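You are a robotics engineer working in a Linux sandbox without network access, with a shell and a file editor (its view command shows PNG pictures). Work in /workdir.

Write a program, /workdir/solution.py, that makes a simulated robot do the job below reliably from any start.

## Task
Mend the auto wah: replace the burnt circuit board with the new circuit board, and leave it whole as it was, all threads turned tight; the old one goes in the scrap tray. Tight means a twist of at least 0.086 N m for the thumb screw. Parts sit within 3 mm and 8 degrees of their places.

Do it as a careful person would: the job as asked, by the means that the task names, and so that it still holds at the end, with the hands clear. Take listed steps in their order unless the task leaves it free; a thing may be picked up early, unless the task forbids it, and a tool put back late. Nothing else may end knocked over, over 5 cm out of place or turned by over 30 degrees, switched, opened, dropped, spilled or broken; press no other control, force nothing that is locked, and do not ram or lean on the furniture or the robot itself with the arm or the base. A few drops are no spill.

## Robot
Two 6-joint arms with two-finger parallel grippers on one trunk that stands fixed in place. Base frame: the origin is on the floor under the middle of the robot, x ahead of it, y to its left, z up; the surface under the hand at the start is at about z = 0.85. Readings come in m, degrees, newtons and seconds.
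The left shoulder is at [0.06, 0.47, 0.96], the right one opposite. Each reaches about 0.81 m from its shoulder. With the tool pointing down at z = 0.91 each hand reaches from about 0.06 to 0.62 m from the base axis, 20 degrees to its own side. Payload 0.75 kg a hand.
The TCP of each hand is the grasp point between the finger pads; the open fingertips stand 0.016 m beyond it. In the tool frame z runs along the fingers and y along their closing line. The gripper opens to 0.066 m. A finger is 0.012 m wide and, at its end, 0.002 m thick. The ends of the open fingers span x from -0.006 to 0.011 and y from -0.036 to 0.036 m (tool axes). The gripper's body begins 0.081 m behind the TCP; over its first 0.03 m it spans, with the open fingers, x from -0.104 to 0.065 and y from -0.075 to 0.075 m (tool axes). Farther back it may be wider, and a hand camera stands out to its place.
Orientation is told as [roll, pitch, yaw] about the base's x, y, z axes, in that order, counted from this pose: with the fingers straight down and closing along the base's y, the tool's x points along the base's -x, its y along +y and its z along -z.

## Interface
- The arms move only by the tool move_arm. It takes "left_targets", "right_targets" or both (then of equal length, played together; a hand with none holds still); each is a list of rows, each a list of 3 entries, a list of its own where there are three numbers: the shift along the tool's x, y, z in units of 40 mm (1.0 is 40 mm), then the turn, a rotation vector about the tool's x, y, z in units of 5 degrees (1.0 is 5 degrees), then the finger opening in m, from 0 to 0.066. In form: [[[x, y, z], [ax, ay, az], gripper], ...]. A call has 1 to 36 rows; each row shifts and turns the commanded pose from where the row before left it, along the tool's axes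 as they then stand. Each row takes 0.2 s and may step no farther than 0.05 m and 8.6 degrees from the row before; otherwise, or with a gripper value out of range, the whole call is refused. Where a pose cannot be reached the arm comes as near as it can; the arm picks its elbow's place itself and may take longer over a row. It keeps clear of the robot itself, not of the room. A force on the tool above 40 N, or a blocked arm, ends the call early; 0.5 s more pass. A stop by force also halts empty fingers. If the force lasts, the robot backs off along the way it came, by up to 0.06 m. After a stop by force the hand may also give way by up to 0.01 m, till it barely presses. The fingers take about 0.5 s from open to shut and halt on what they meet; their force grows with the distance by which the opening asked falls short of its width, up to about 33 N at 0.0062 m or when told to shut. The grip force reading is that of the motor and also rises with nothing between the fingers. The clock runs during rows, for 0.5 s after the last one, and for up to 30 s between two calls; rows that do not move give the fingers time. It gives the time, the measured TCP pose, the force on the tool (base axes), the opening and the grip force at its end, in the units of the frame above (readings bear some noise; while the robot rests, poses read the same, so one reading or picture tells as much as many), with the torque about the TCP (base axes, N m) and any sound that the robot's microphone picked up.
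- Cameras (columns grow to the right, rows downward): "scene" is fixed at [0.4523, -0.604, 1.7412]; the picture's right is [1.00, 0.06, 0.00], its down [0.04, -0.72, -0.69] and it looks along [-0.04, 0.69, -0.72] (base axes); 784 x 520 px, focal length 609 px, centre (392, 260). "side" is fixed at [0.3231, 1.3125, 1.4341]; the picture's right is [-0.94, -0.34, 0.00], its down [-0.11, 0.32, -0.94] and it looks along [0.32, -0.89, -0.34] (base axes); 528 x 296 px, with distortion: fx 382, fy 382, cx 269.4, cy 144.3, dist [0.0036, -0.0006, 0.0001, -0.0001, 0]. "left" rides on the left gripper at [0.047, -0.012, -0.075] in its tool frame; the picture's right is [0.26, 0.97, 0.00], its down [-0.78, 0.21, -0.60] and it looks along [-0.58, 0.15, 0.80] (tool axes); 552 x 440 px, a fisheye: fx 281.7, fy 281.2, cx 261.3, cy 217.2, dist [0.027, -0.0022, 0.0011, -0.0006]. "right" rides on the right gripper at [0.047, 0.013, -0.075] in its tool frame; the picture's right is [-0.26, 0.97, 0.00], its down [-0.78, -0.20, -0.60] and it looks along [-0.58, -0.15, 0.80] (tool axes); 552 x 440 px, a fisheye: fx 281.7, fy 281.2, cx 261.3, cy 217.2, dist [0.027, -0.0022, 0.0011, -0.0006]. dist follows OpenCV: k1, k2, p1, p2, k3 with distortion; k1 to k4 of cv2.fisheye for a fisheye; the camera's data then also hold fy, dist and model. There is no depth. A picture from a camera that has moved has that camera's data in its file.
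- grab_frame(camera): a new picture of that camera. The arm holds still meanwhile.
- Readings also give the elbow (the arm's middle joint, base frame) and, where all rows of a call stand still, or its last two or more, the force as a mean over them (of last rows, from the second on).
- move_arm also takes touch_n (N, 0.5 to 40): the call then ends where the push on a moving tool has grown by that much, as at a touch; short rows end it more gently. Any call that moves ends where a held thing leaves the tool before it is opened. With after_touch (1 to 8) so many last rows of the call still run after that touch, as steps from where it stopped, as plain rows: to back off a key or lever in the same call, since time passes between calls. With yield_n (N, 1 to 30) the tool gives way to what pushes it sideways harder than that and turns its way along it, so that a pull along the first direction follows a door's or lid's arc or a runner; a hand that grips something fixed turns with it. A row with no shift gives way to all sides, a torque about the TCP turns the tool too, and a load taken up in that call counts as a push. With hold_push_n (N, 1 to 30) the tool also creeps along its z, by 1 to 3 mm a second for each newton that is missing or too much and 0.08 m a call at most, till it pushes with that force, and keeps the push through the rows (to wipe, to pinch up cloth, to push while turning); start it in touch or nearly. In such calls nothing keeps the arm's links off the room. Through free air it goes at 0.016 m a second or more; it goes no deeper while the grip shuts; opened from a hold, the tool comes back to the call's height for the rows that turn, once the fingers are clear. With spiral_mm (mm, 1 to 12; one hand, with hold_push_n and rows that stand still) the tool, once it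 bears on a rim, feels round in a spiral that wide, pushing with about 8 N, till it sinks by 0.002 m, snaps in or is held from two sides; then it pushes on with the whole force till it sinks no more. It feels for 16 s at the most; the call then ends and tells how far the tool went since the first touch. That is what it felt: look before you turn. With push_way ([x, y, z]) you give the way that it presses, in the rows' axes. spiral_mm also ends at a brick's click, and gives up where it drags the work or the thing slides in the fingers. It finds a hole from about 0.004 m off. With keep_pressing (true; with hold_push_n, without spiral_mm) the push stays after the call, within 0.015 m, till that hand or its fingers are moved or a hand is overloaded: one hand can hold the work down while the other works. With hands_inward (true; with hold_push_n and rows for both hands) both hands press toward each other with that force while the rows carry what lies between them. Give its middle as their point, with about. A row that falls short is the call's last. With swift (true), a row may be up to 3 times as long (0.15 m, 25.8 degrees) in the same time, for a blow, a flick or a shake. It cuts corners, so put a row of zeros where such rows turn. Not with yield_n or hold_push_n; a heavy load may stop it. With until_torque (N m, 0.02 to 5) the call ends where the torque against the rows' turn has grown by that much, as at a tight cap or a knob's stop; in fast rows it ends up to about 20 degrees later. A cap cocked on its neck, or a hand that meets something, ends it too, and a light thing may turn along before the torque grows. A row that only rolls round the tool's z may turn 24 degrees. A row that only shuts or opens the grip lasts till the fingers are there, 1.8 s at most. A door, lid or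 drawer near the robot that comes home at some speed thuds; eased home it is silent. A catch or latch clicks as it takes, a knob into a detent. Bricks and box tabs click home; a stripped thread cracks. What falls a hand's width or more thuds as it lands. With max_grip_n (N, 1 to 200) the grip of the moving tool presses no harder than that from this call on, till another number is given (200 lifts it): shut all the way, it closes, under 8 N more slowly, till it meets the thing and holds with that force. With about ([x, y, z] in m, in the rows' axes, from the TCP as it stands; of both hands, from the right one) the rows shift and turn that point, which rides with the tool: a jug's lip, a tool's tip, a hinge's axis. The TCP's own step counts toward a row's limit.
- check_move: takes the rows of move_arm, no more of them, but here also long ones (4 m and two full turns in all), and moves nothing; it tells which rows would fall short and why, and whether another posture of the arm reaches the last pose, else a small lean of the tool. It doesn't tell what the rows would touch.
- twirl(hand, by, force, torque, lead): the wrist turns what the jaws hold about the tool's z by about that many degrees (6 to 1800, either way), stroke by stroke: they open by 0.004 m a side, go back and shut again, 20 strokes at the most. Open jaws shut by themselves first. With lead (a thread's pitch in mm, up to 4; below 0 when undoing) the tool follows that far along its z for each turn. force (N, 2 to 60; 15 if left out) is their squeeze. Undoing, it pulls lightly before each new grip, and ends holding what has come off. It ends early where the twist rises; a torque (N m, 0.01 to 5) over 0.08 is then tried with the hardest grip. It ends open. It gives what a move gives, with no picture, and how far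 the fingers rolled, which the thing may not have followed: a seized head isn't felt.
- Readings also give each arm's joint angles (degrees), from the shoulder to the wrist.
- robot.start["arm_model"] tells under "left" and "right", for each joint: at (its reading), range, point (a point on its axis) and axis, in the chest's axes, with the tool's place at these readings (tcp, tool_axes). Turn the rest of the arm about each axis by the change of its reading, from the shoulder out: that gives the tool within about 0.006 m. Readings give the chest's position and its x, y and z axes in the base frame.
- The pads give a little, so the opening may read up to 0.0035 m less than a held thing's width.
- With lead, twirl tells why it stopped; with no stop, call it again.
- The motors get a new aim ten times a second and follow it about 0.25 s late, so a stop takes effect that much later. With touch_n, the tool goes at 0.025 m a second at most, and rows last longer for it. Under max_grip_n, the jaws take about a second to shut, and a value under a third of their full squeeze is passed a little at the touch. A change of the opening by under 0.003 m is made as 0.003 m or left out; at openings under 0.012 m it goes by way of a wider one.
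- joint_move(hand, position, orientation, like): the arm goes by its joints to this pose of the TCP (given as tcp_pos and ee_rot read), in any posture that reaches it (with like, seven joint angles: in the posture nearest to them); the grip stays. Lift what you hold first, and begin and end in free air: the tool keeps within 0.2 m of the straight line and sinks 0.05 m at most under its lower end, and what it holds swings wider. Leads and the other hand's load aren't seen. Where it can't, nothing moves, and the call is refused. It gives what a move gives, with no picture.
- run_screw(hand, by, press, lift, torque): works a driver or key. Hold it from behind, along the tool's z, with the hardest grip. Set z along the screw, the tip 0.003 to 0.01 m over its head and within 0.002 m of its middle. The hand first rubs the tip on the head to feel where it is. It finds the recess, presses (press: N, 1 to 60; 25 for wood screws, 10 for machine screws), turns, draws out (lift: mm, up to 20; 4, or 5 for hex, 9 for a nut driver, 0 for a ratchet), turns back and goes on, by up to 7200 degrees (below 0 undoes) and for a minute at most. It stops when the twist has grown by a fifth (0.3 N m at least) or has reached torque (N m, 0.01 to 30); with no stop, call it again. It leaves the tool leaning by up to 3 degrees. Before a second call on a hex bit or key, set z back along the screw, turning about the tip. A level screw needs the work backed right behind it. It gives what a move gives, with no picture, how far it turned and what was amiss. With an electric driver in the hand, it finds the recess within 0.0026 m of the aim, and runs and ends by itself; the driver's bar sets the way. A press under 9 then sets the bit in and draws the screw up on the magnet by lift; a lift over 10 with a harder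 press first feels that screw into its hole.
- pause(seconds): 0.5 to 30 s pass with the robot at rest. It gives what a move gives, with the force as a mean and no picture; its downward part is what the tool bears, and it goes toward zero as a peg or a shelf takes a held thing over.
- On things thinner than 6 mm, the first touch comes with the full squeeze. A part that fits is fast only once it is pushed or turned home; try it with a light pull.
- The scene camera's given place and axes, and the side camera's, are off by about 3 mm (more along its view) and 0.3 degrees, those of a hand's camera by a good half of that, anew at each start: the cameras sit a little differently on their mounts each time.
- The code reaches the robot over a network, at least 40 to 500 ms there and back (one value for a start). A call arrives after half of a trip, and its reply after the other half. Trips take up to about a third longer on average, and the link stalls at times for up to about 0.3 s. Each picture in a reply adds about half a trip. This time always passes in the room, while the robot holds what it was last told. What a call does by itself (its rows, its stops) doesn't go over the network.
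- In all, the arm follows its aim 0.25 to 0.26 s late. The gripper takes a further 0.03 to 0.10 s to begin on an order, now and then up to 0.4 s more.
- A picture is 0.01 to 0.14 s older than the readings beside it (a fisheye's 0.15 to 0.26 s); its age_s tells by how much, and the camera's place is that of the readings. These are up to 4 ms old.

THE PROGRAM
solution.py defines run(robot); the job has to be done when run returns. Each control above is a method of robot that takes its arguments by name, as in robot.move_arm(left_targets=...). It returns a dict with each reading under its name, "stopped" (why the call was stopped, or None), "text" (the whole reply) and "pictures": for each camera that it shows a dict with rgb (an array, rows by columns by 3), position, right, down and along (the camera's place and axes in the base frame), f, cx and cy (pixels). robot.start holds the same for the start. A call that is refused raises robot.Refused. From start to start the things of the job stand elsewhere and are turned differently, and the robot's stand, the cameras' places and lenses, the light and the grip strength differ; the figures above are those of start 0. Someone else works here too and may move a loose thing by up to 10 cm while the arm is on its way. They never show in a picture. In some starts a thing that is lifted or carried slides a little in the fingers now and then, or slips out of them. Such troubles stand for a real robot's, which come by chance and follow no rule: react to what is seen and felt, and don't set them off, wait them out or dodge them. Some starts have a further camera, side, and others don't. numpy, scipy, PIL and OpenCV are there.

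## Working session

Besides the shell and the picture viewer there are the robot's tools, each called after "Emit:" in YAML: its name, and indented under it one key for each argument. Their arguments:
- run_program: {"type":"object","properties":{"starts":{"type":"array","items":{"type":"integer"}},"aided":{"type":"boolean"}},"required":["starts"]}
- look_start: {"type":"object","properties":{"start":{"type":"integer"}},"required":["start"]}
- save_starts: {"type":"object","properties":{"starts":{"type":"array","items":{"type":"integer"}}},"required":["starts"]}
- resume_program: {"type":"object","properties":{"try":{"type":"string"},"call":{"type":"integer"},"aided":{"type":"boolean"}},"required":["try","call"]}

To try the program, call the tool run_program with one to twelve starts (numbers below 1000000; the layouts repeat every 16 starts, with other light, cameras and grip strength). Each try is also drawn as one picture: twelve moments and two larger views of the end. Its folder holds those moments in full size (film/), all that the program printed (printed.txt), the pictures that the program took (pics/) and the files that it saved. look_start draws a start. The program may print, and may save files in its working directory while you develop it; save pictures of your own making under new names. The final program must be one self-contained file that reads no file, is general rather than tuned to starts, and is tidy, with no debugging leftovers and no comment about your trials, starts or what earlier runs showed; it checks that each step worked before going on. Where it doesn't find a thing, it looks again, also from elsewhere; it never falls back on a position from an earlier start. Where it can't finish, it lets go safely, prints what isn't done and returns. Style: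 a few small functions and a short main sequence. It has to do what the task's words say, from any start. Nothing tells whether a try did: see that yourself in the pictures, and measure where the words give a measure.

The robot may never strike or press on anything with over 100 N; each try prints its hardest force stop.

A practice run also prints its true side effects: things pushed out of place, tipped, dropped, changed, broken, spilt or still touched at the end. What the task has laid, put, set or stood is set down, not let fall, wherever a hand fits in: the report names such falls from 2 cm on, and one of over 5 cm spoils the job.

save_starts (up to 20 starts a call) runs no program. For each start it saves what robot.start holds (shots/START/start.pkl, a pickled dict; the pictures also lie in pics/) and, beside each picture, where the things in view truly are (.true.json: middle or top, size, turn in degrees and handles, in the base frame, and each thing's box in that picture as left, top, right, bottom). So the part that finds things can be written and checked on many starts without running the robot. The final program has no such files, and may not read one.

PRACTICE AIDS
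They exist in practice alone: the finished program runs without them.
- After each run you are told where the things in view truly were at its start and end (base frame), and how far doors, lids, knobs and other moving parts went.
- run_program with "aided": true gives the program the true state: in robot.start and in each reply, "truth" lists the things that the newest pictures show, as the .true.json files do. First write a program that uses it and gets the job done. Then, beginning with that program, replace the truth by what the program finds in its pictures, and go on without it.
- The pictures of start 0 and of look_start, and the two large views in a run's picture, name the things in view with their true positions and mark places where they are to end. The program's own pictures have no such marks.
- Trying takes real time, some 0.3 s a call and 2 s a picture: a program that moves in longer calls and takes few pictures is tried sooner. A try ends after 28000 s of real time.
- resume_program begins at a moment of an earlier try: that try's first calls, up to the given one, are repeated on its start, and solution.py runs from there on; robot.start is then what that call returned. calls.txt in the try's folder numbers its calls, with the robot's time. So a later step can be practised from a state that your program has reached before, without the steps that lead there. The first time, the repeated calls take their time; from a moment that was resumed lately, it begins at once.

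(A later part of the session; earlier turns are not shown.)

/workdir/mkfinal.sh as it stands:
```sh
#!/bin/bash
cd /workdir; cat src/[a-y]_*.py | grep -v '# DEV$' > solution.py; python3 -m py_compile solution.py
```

View /workdir/runs/041_start114/film.png

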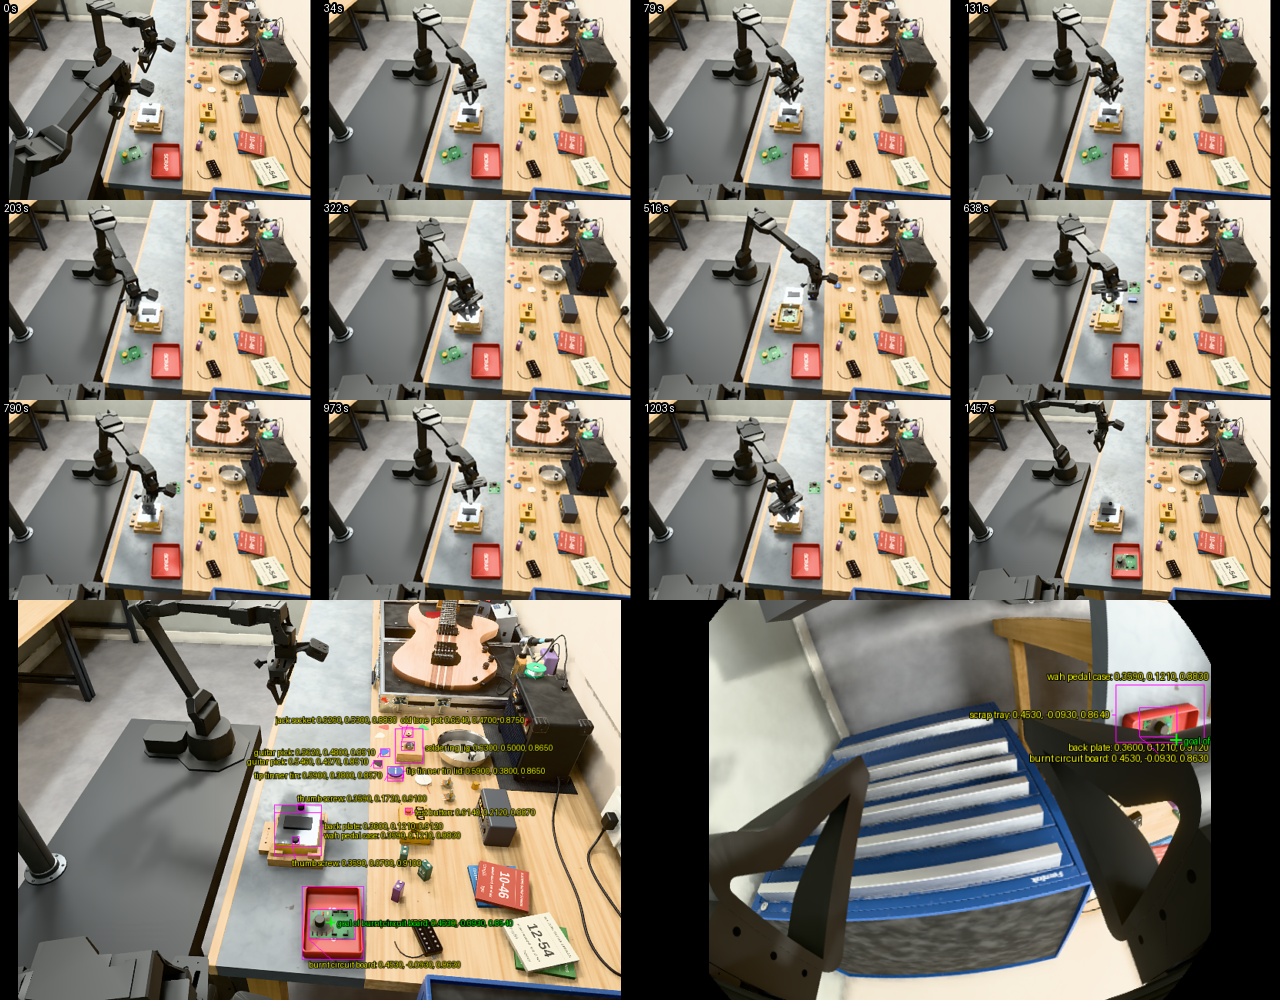

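```bash
cd /workdir && cat > dev/batt_sheet.py <<'E'
import sys, glob, os, json, numpy as np, cv2
tiles=[]
for d in sorted(glob.glob(f'/workdir/runs/{sys.argv[1]}_*')):
    fs=[f for f in glob.glob(d+'/pics/*_left.png')+glob.glob(d+'/pics/*_right.png')]
    fs.sort(key=lambda f:int(os.path.basename(f).split('_')[0]))
    cnt=[]
    for f in fs:
        im=cv2.imread(f).astype(int); c=im[60:330,130:430]
        cnt.append(((c[...,0]-c[...,1]>25)&(c[...,0]-c[...,2]>45)).sum())
    cnt=np.array(cnt)
    big=np.where(cnt>0.8*np.percentile(cnt,97))[0]
    k=big[-1]
    while k+1<len(fs) and cnt[k+1]>0.3*cnt[big[-1]] and k<big[-1]+1: k+=1
    im=cv2.imread(fs[k])[20:380,60:490]; im=cv2.resize(im,(358,300))
    cv2.putText(im,os.path.basename(d)+' '+os.path.basename(fs[k])[:-4],(4,16),0,0.5,(0,255,255),1)
    tiles.append(im)
while len(tiles)%4: tiles.append(0*tiles[0])
cv2.imwrite('/workdir/dev/c.png',np.vstack([np.hstack(tiles[i:i+4]) for i in range(0,len(tiles),4)]))
E
python3 dev/batt_sheet.py 041; cat runs/041_start118/printed.txt
```

```text
Setback: the right hand was stopped: stopped in row 11 (right hand): the held thing left the tool; the commanded pose is now the measured one.
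The auto wah is mended.
```

View /workdir/dev/c.png

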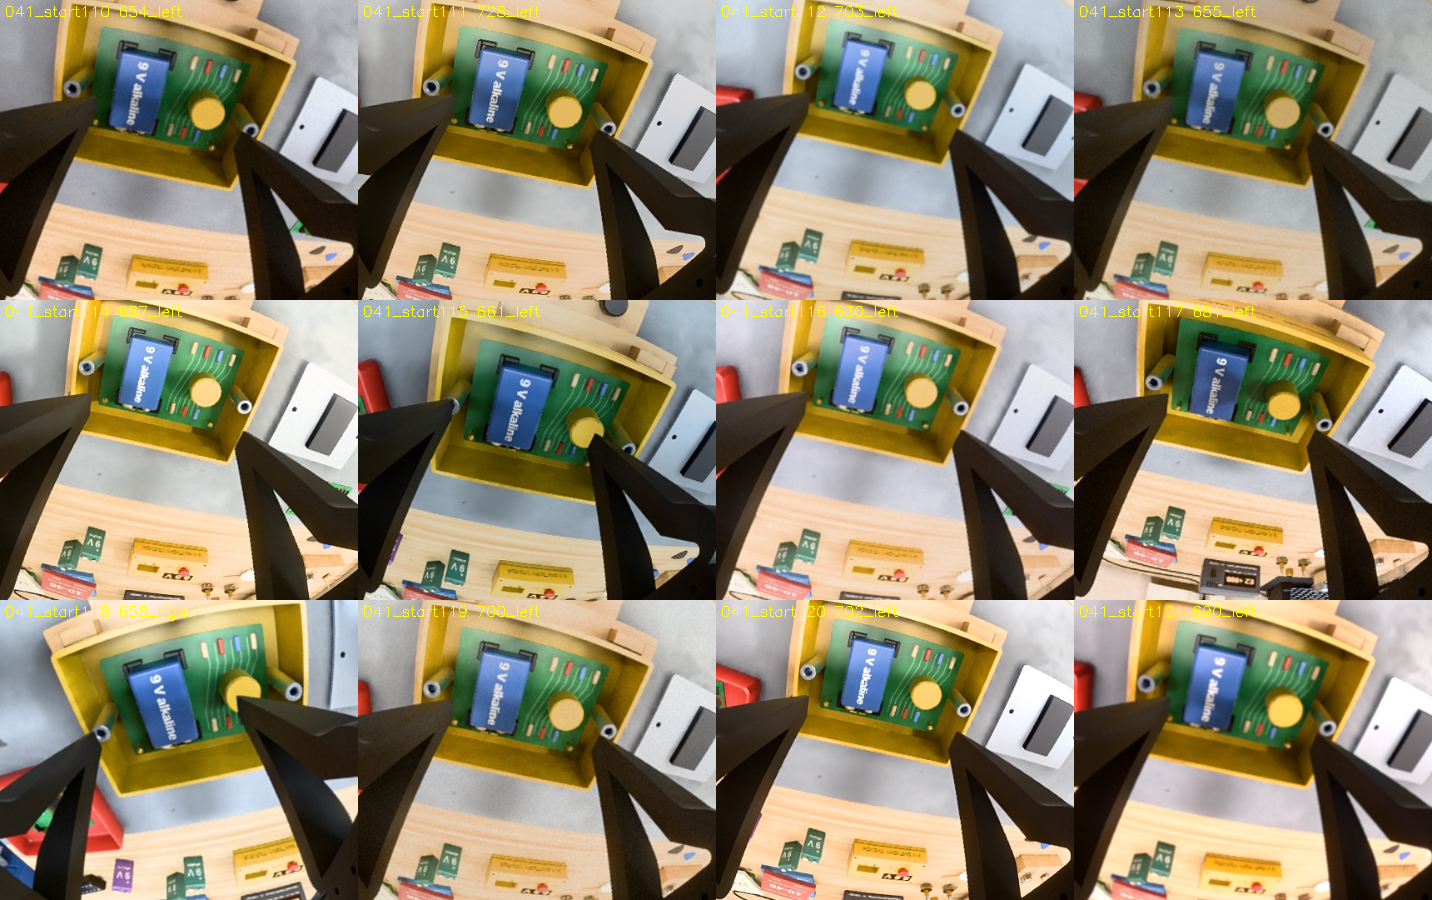

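```bash
cd /workdir && cat > dev/strip.py <<'E'
import sys, glob, os, numpy as np, cv2
d,lo,hi,step=sys.argv[1],int(sys.argv[2]),int(sys.argv[3]),int(sys.argv[4])
fs=[f for f in glob.glob(f'/workdir/runs/{d}/pics/*.png') if lo<=int(os.path.basename(f).split('_')[0])<=hi]
fs.sort(key=lambda f:int(os.path.basename(f).split('_')[0]))
tiles=[]
for f in fs[::step]:
    im=cv2.resize(cv2.imread(f),(220,176)); cv2.putText(im,os.path.basename(f)[:-4],(4,16),0,0.5,(0,255,255),1); tiles.append(im)
while len(tiles)%7: tiles.append(0*tiles[0])
cv2.imwrite(sys.argv[5],np.vstack([np.hstack(tiles[i:i+7]) for i in range(0,len(tiles),7)]))
print(len(fs))
E
python3 dev/strip.py 041_start114 300 760 2 dev/c.png; python3 dev/strip.py 041_start118 300 760 2 dev/d.png
```

```text
63
66
```

View /workdir/dev/c.png

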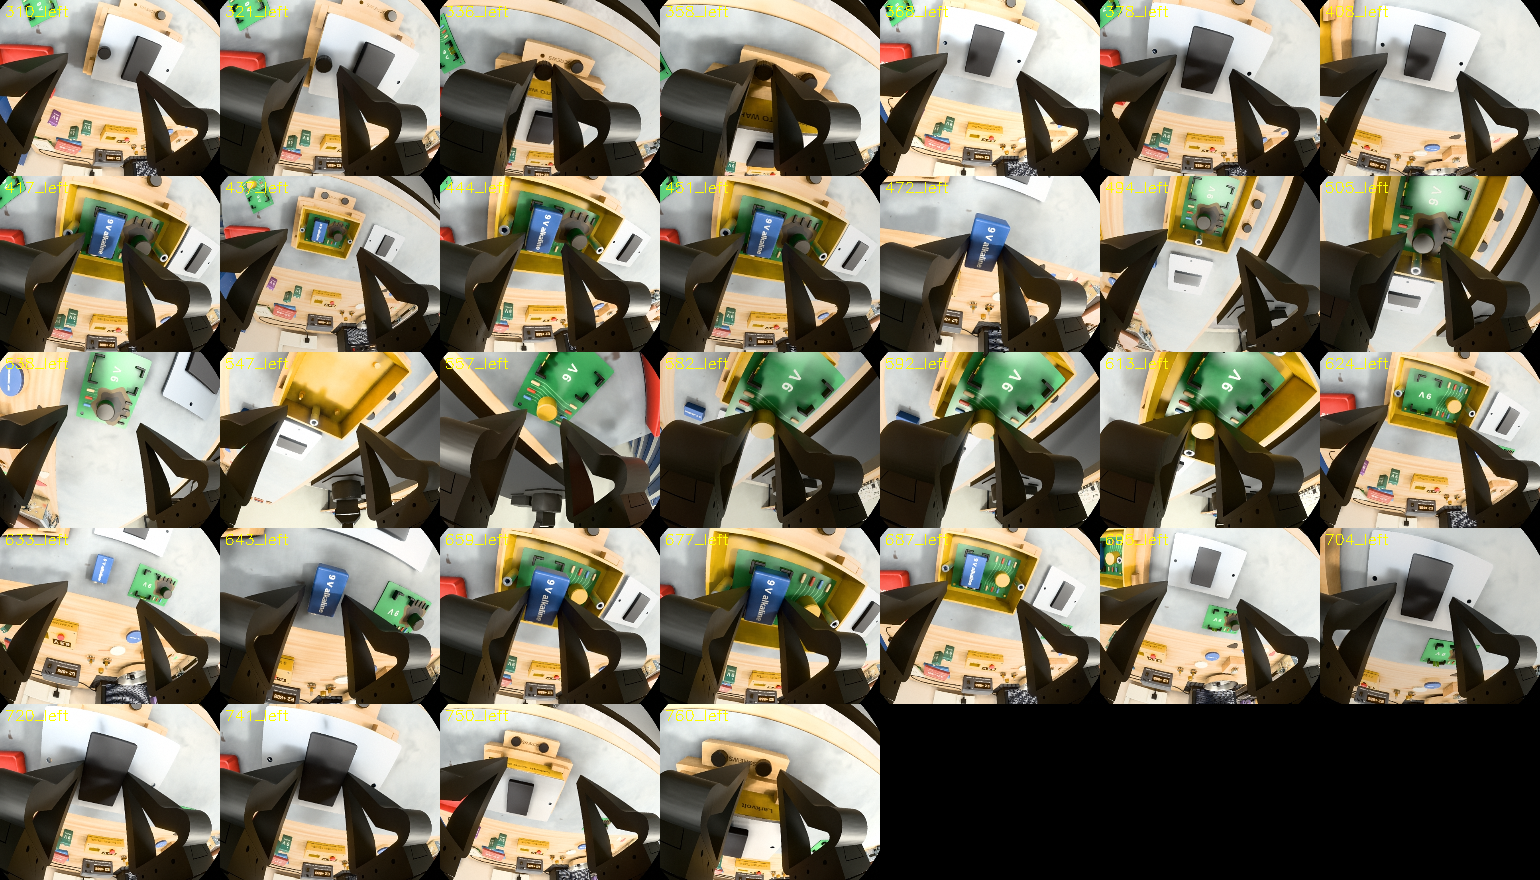

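View /workdir/dev/d.png

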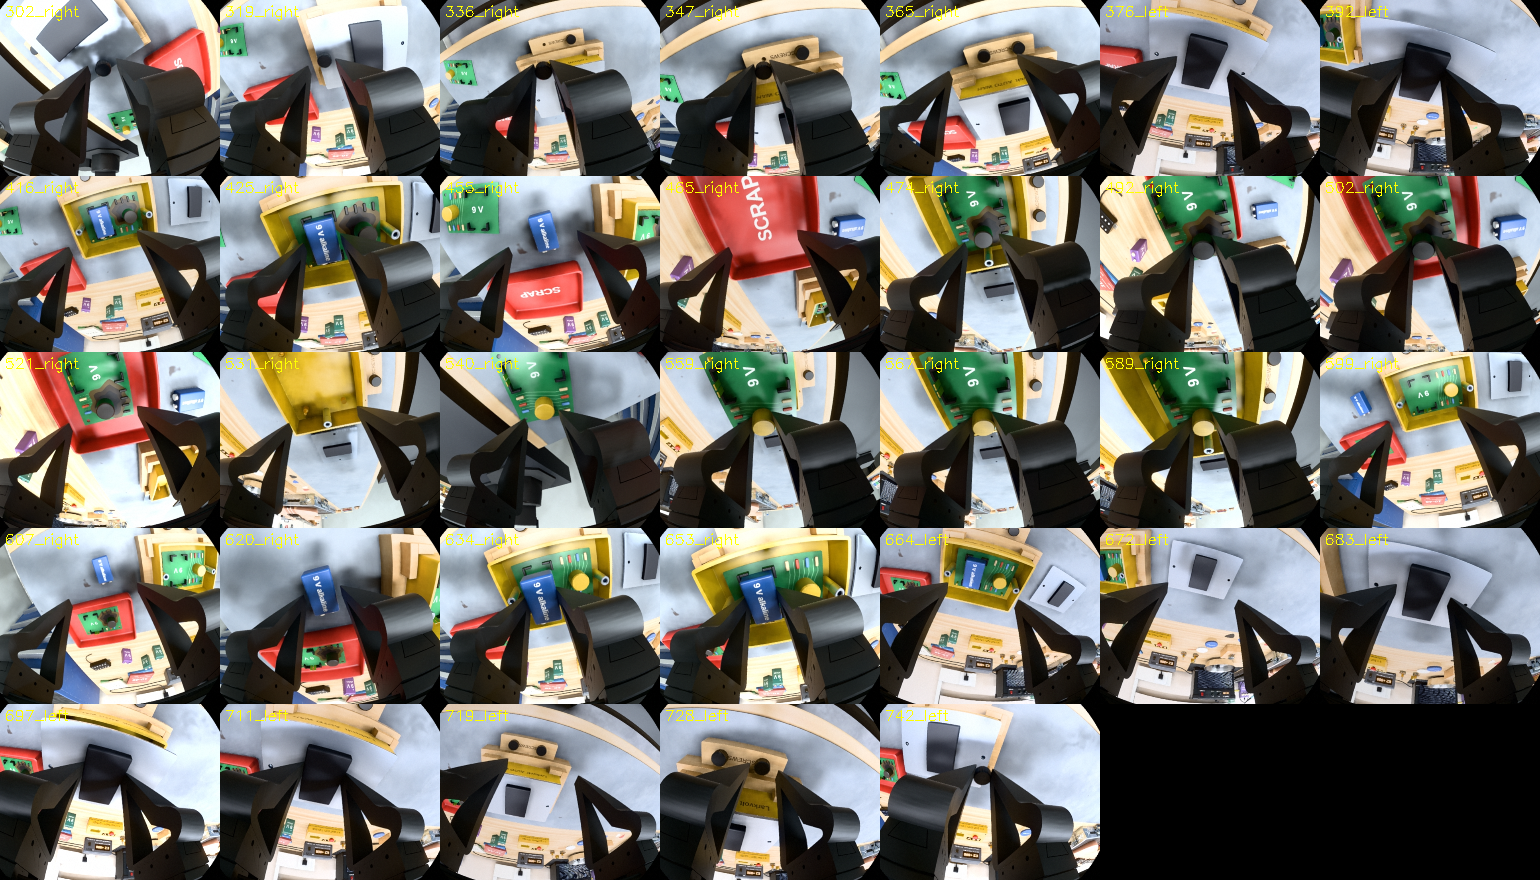

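```bash
cd /workdir && ls runs/041_start118/pics/*.png | xargs -n1 basename | sort -n | tr '\n' ' ' | sed 's/\.png//g; s/_right/r/g; s/_left/l/g'; echo; sed -n 428,460p runs/041_start118/calls.txt | tr '\n' ';'; python3 dev/strip.py 041_start118 420 465 1 dev/c.png; python3 dev/strip.py 041_start114 1095 1187 1 dev/d.png; python3 - <<'E'
import cv2,numpy as np
a=cv2.imread('/workdir/dev/c.png');b=cv2.imread('/workdir/dev/d.png');cv2.imwrite('/workdir/dev/c.png',np.vstack([a,b]))
E
```

```text
000l 000r 000_scene 000_side 001_scene 002_scene 003_scene 008r 014l 018l 022l 027l 040l 053l 066l 080l 092l 105l 118l 133l 137l 145l 158l 163l 173l 187l 193l 200r 204r 208r 221r 234r 245r 253r 267r 278r 290r 302r 315r 319r 326r 336r 340r 347r 360r 365r 372l 376l 381l 392l 409l 416r 420r 425r 437r 455r 461r 465r 470r 474r 480r 492r 497r 502r 515r 521r 526r 531r 536r 540r 547r 559r 562r 567r 577r 589r 594r 599r 602r 607r 613r 620r 631r 634r 640r 653r 658r 664l 667l 672l 676l 683l 694l 697l 700l 711l 716l 719l 724l 728l 739l 742l 749l 761l 766l 772r 776r 779r 787r 798r 801r 808r 821r 826r 831l 834l 838l 848l 857l 869l 879l 892l 902l 916l 927l 938r 942r 946r 957r 966r 977r 988r 999r 1013r 1024r 1038r 1041r 1045r 1056r 
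428 597.3 s move_arm;429 598.2 s move_arm;430 599.2 s move_arm;431 600.1 s move_arm;432 601.3 s pause;433 601.5 s grab_frame;434 602.7 s move_arm;435 603.6 s move_arm;436 604.5 s move_arm;437 605.5 s move_arm;438 606.8 s move_arm;439 609.7 s move_arm;440 611.0 s move_arm;441 612.8 s move_arm;442 615.5 s move_arm;443 616.7 s pause;444 616.9 s grab_frame;445 618.2 s move_arm;446 619.9 s move_arm;447 620.9 s move_arm;448 622.1 s pause;449 622.3 s grab_frame;450 623.5 s move_arm;451 624.4 s move_arm;452 625.3 s move_arm;453 626.5 s pause;454 626.7 s grab_frame;455 627.9 s move_arm;456 628.8 s move_arm;457 629.7 s move_arm;458 630.6 s move_arm;459 631.5 s move_arm;460 632.4 s move_arm;6
14
```

View /workdir/dev/c.png

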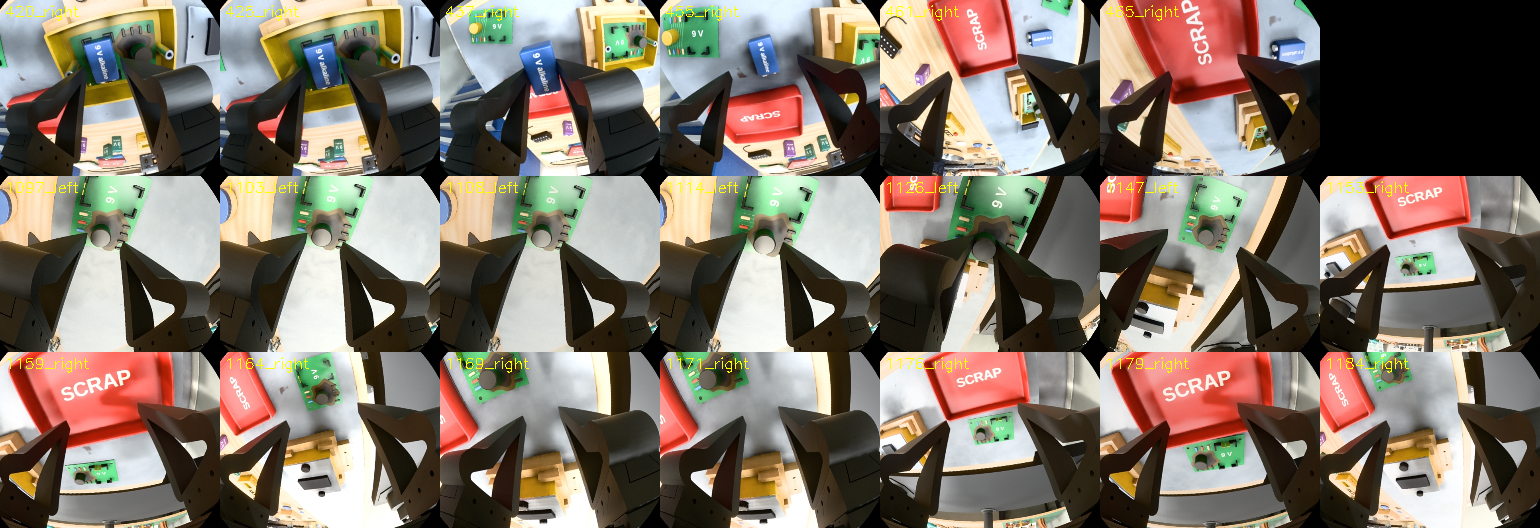

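```bash
cd /workdir && python3 dev/strip.py 041_start118 130 260 1 dev/c.png; python3 dev/strip.py 041_start118 745 850 1 dev/d.png; python3 - <<'E'
import cv2,numpy as np
a=cv2.imread('/workdir/dev/c.png');b=cv2.imread('/workdir/dev/d.png');cv2.imwrite('/workdir/dev/c.png',np.vstack([a,b]))
E
awk '{if (prev=="move_arm" && $4=="pause") {getline n; split(n,a," "); if (a[4]!="grab_frame") print $0}; prev=$4}' runs/041_start118/calls.txt; head -5 runs/041_start118/calls.txt
```

```text
15
16
969 1354.1 s pause
1 0.2 s grab_frame
2 1.6 s grab_frame
3 2.3 s grab_frame
4 6.7 s move_arm
5 9.8 s move_arm
```

View /workdir/dev/c.png

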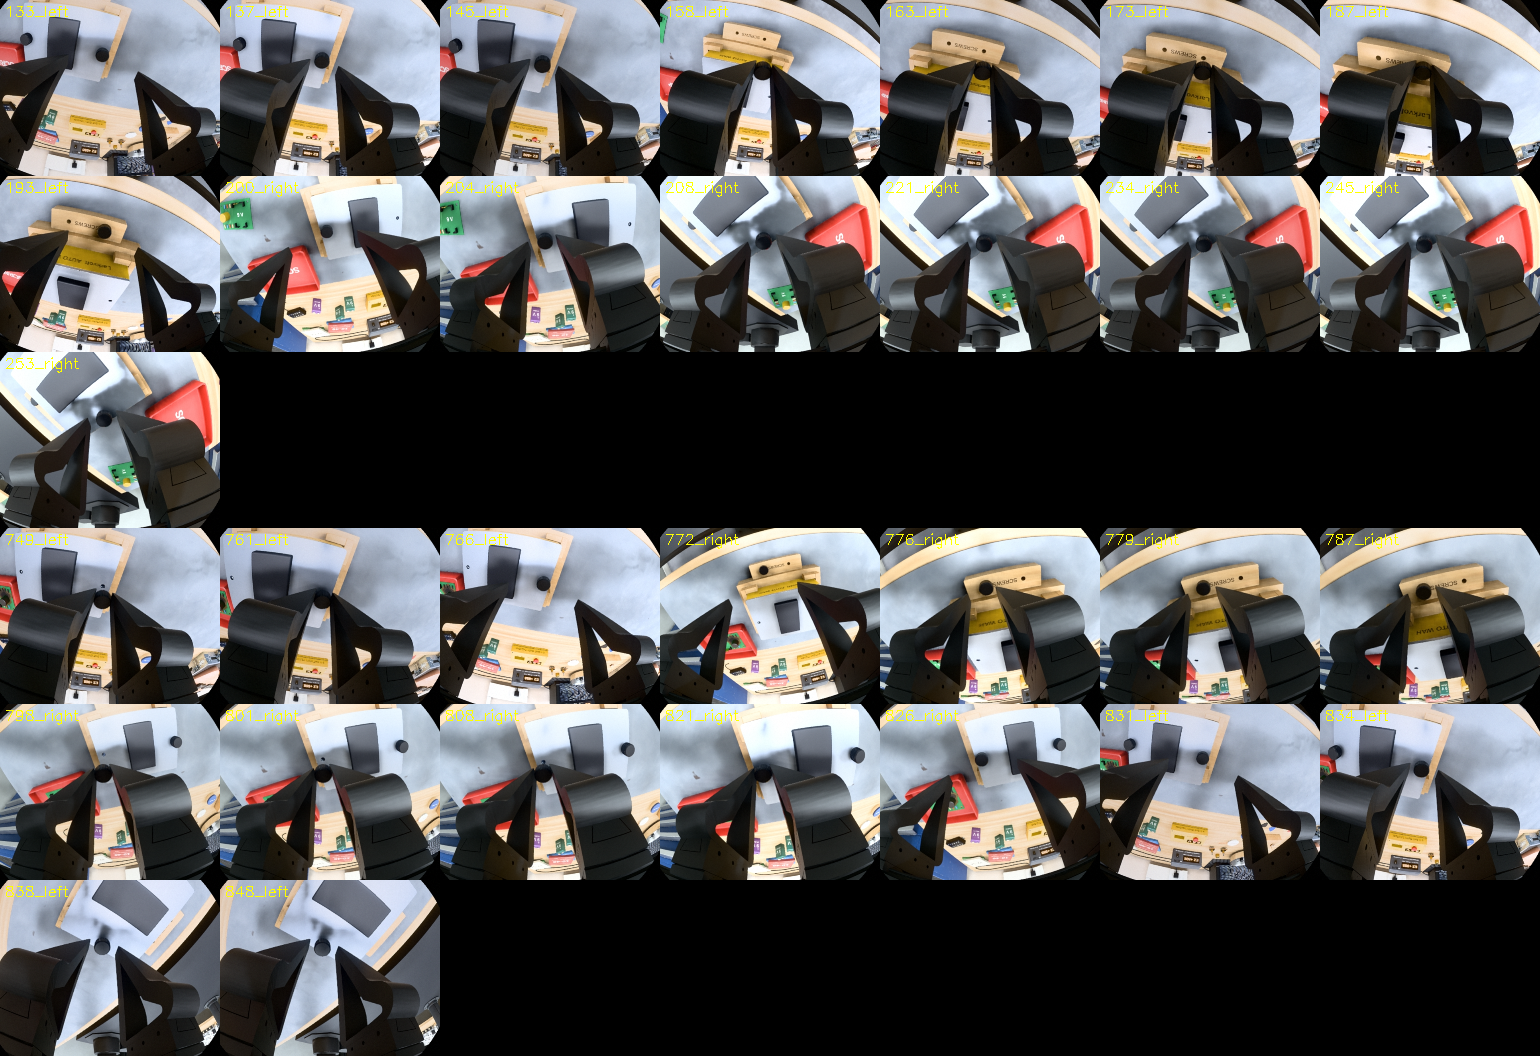

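```bash
cd /workdir && sed -n 955,1009p runs/041_start118/calls.txt | tr '\n' ';'; python3 dev/strip.py 041_start118 935 1100 1 dev/c.png; cat src/z_dev.py | head -60
```

```text
955 1327.2 s move_arm;956 1328.1 s move_arm;957 1329.4 s move_arm;958 1336.1 s move_arm;959 1337.4 s move_arm;960 1340.7 s move_arm;961 1341.9 s pause;962 1342.1 s grab_frame;963 1343.2 s move_arm;964 1344.2 s move_arm;965 1345.1 s move_arm;966 1346.0 s move_arm;967 1347.3 s move_arm;968 1352.8 s move_arm;969 1354.1 s pause;970 1355.4 s move_arm;971 1356.9 s move_arm;972 1358.2 s move_arm;973 1362.5 s move_arm;974 1363.8 s pause;975 1364.0 s grab_frame;976 1365.5 s move_arm;977 1366.7 s pause;978 1366.9 s grab_frame;979 1370.4 s move_arm;980 1371.3 s move_arm;981 1372.6 s pause;982 1372.8 s grab_frame;983 1373.8 s move_arm;984 1374.8 s move_arm;985 1375.7 s move_arm;986 1376.6 s move_arm;987 1377.9 s move_arm;988 1379.1 s move_arm;989 1380.6 s move_arm;990 1382.1 s move_arm;991 1383.0 s move_arm;992 1384.3 s pause;993 1384.5 s grab_frame;994 1385.6 s move_arm;995 1386.5 s move_arm;996 1387.4 s move_arm;997 1388.3 s move_arm;998 1389.2 s move_arm;999 1390.2 s move_arm;1000 1391.1 s move_arm;1001 1392.0 s move_arm;1002 1392.9 s move_arm;1003 1393.8 s move_arm;1004 1395.3 s move_arm;1005 1396.7 s move_arm;1006 1398.2 s move_arm;1007 1400.0 s move_arm;1008 1401.3 s move_arm;1009 1408.2 s move_arm;14


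import pickle, os, copy, sys
np.set_printoptions(precision=4, suppress=True, linewidth=200)
DBG = dict(n=0, quiet=False, last=None, call=0)
RESUME = None   # (run folder, call)
STOP = None
_Picture_init = Picture.__init__
def _init(self, data):
    _Picture_init(self, data); self.data = data
Picture.__init__ = _init
U = spread(1, 1, 1, 1)
def debug_print(*a):
    if DBG['quiet']: return
    if 'log' not in DBG: DBG['log'] = open('log.txt', 'w')
    print(*a, file=DBG['log'], flush=True)
def debug_reply(hand, tag):
    l = hand.reply; h = hand.side
    ex = [x for x in l['text'].split('\n') if not x.startswith(('left_', 'right_', 'chest', 'clock', 'left joints', 'right joints', 'stops so far'))]
    if ex or tag != 'send':
        debug_print('#%d' % DBG['call'], tag, h, 't=%.1f' % l['clock'], 'tool', hand.tool[:3, 3], l[h + '_ee_rot'], 'F', l[h + '_wrist_force'], 'T', l[h + '_ft_torque'], 'gap', l[h + '_finger_gap'], l[h + '_grip_force'], ' | '.join(ex))
def debug_miss(hand, goal, before, turns, slope, touching):
    debug_print('   miss', (hand.miss(goal) / U).round(1), 'bias', (hand.bias / U).round(1), 'touch' if touching else '')
    with open('moves.pkl', 'ab') as f:
        pickle.dump(dict(side=hand.side, call=DBG['call'], before=before, read=hand.read, aim=hand.aim, turns=turns, slope=slope, slope2=hand.jacobian(), touching=touching,
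                         bias=hand.bias.copy(), miss=hand.miss(goal), joints=hand.joints, shoulder=hand.shoulder, F=hand.reply[hand.side + '_wrist_force']), f)
def debug_glide(hand, trace, slack):
    debug_print('   glide' + ('!' if slack < 0.012 else ''), ' '.join('%.1f,%.1f,%.1f/%.1f' % (*(m[:3] / MM), lag / MM) for m, lag in trace), 'rot', (trace[-1][0][3:] / DEG).round(1))
def _state(bench):
    ids = {x: k for k, x in enumerate(bench.things + bench.hands)}
    return dict(things=[(ids.get(t.on), t.frame) for t in bench.things], passed=[t.passed for t in bench.things],
                hands=[{k: v for k, v in vars(h).items() if k not in ('robot', 'rest')} for h in bench.hands])
def _restore(bench, state):
    every = bench.things + bench.hands
    for t, (on, frame) in zip(bench.things, state['things']): t.on, t.frame = None if on is None else every[on], frame
    for t, f in zip(bench.things, state.get('passed', ())): t.passed = f
    for h, d in zip(bench.hands, state['hands']): vars(h).update(d)
def debug_shot(hand, picture, spreads=(), search=0, tag=''):
    bench = DBG['bench']
    d = dict(pic=_pack(dict(pictures=dict(p=picture.data)))['pictures']['p'], cam=hand.side, tag=tag or DBG.get('step', ''), state=_state(bench),
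             spreads=[(bench.things.index(t), s) for t, s in dict(spreads).items()], truth=DBG.get('truth'), search=search, call=DBG['call'])
    DBG['last'] = d; DBG['lastpic'] = picture; DBG['dump'] = bool(spreads)
    DBG['n'] += 1; pickle.dump(d, open('shot%03d.pkl' % DBG['n'], 'wb'))
    if not spreads: debug_print('   SHOT', DBG['n'], '#%d' % DBG['call'], hand.side)
def debug_fit(picture, edges, close):
    picture.fit = [(e[2], e[5], c) for e, c in zip(edges, close)]
    if DBG.get('lastpic') is picture:
        DBG['last']['fit'] = picture.fit
        pickle.dump(DBG['last'], open('shot%03d.pkl' % DBG['n'], 'wb'))
def _show(t):
    f = t.frame
    if isinstance(t.on, Hand): f = pose(turn=POINT_DOWN) @ f
    r = Rotation.from_matrix(f[:3, :3]).as_euler('xyz', degrees=True)
    return '%s %.2f %s %s' % (t.name.split()[-1], t.match, (f[:3, 3] / MM).round(1).tolist(), r.round(1).tolist())
def debug_look(hand, spreads):
    debug_print('   LOOK', DBG['n'], '#%d' % DBG['call'], hand.side, (hand.error / U).round(1), ' | '.join(_show(t) for t in spreads))
def debug_plan(bench, thing, hand, grip, goal, cost):
    g = thing.grip.tools[grip]
    debug_print('   PLAN', thing.name, bench.hands[hand].side, 'yaw', round(heading(g) / DEG), 'lean', round(np.arcsin((spin((0, 0, -heading(g))) @ g[:3, 2])[0]) / DEG),
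                'to', goal[0] and goal[0].on.name, goal[1][:3, 3], round(yaw_of(goal[1]) / DEG), 'cost %.2f' % cost)
```

View /workdir/dev/c.png

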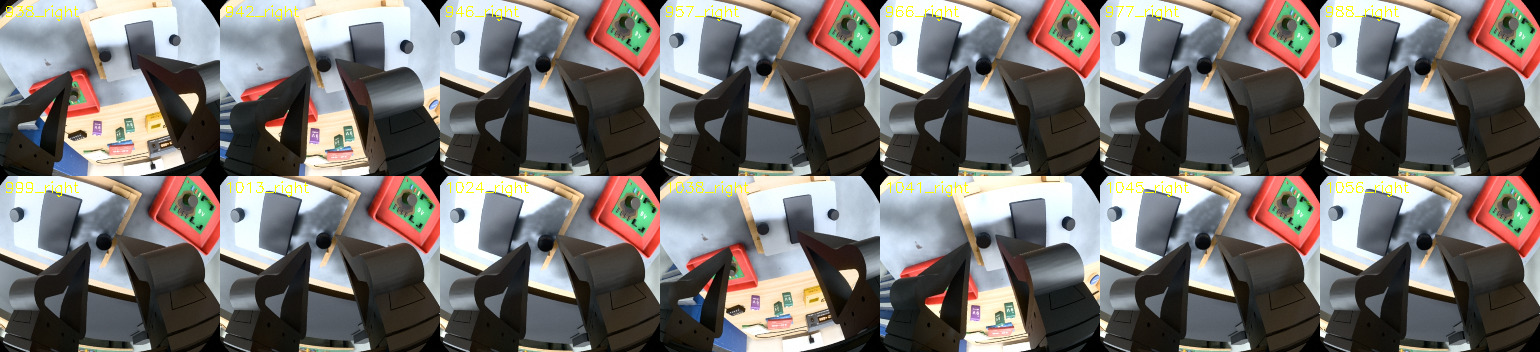

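```bash
cd /workdir && cat > solution.py <<'E'
def show(tag, r):
    print(tag, 'rot', r['right_ee_rot'], 'j', r['right_joint angles'][-1], 'T', r['right_ft_torque'], 'gap', r['right_finger_gap'], r['stopped'])
def run(robot):
    show('at the stop', robot.start)
    show('pause', robot.pause(seconds=1))
    for k in range(6):
        show('on by 2 deg', robot.move_arm(right_targets=[[[0, 0, 0], [0, 0, 0.4], 0]]))
    show('open', robot.move_arm(right_targets=[[[0, 0, 0], [0, 0, -1.0], 0]] * 2 + [[[0, 0, 0], [0, 0, 0], 0.028]] * 4))
    for k in range(4):
        show('free, on by 6 deg', robot.move_arm(right_targets=[[[0, 0, 0], [0, 0, 0.4], 0.028]] * 3))
E
echo ok
```

```text
ok
```

Emit:
resume_program:
  try: "041_start118"
  call: 1005
  aided: false

```text
start 118: the program ran to its end; ended at 1411 s after 12 calls; force stops 0; side effects: none; picture: runs/042_start118/film.png
truly, at the start (base frame, m): new circuit board middle [0.285, -0.26, 0.859], turned 69.0 degrees; back plate middle [0.36, -0.03, 0.912], turned -90.0 degrees; thumb screw middle [0.36, 0.021, 0.91], turned -90.0 degrees; thumb screw middle [0.36, -0.081, 0.91], turned -90.0 degrees; wah scrap top [0.455, -0.208, 0.854], turned -90.0 degrees; wah pedal case middle [0.36, -0.03, 0.883], turned -90.0 degrees; scrap tray middle [0.455, -0.208, 0.864], turned -90.0 degrees; test button middle [0.614, 0.062, 0.887], slid to -0.0 (shut 0.0, open 0.004); nine-volt battery middle [0.6, -0.07, 0.874], turned -98.0 degrees; battery tester middle [0.63, 0.04, 0.865], turned -90.0 degrees; nine-volt battery middle [0.585, -0.165, 0.874], turned -117.0 degrees; tip tinner tin lid middle [0.59, 0.23, 0.865], turned -90.0 degrees; guitar pick middle [0.546, 0.277, 0.851], turned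 21.0 degrees; tip tinner tin middle [0.59, 0.23, 0.857], turned -90.0 degrees; nine-volt battery middle [0.645, -0.105, 0.874], turned -56.0 degrees
truly, at the end (base frame, m): new circuit board middle [0.359, -0.031, 0.893], turned -90.0 degrees; back plate middle [0.36, -0.031, 0.912], turned -90.0 degrees; thumb screw middle [0.359, 0.02, 0.91], turned 0.0 degrees; thumb screw middle [0.359, -0.082, 0.91], turned -29.0 degrees; burnt circuit board middle [0.457, -0.207, 0.863], turned -90.0 degrees; wah scrap top [0.455, -0.208, 0.854], turned -90.0 degrees; wah pedal case middle [0.359, -0.031, 0.883], turned -90.0 degrees; scrap tray middle [0.455, -0.208, 0.864], turned -90.0 degrees; nine-volt battery middle [0.6, -0.07, 0.874], turned -98.0 degrees; nine-volt battery middle [0.585, -0.165, 0.874], turned -117.0 degrees; nine-volt battery middle [0.645, -0.105, 0.874], turned -56.0 degrees; test button middle [0.614, 0.062, 0.887], slid to -0.0 (shut 0.0, open 0.004); battery tester middle [0.63, 0.04, 0.865], turned -90.0 degrees; spare pickup middle [0.619, -0.268, 0.859], turned -70.0 degrees; guitar pick middle [0.562, 0.33, 0.851], turned -16.0 degrees; guitar pick middle [0.546, 0.277, 0.851], turned 21.0 degrees
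truly, parts that move: test button slides from 0 (shut) to 4 (open) mm: -0 at the start, -0 to -0 on the way, -0 at the end
at the stop rot [-4.4, 0.0, -158.6] j -151.7 T [0.04, 0.09, -0.17] gap 0.0143 stopped in row 3 (right hand): the torque grew by the amount asked; the commanded pose is now the measured one
pause rot [-4.4, 0.0, -158.2] j -152.1 T [0.16, -0.23, -0.11] gap 0.0143 None
on by 2 deg rot [-4.4, 0.0, -158.2] j -152.1 T [-0.14, 0.2, 0.18] gap 0.0143 None
on by 2 deg rot [-4.3, -0.1, -160.8] j -149.4 T [-0.27, 0.22, 0.08] gap 0.0142 None
on by 2 deg rot [-4.4, -0.2, -162.4] j -147.8 T [0.15, -0.26, 0.13] gap 0.0142 None
on by 2 deg rot [-4.3, -0.4, -164.5] j -145.7 T [-0.12, -0.17, 0.16] gap 0.014 None
on by 2 deg rot [-4.3, -0.5, -166.1] j -144.2 T [-0.07, -0.2, 0.19] gap 0.014 None
on by 2 deg rot [-4.3, -0.6, -168.1] j -142.2 T [0.05, -0.27, 0.18] gap 0.0139 None
open rot [-4.4, 0.0, -159.7] j -150.7 T [-0.11, -0.03, 0.0] gap 0.0279 None
free, on by 6 deg rot [-4.5, -0.6, -165.4] j -145.0 T [-0.1, 0.21, -0.01] gap 0.0279 None
free, on by 6 deg rot [-4.4, -1.0, -171.5] j -138.8 T [-0.04, 0.13, 0.0] gap 0.0279 None
free, on by 6 deg rot [-4.3, -1.5, -177.3] j -133.0 T [0.12, -0.07, 0.03] gap 0.0279 None
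free, on by 6 deg rot [-4.1, -1.9, 176.9] j -127.2 T [0.09, -0.01, -0.02] gap 0.0279 None
```

```bash
cd /workdir && ./mkfinal.sh && md5sum solution.py dev/final_v2.py runs/041_start110/solution.py
```

```text
0e7e27137843506ab6e927996e3daa8c  solution.py
0e7e27137843506ab6e927996e3daa8c  dev/final_v2.py
0e7e27137843506ab6e927996e3daa8c  runs/041_start110/solution.py
```

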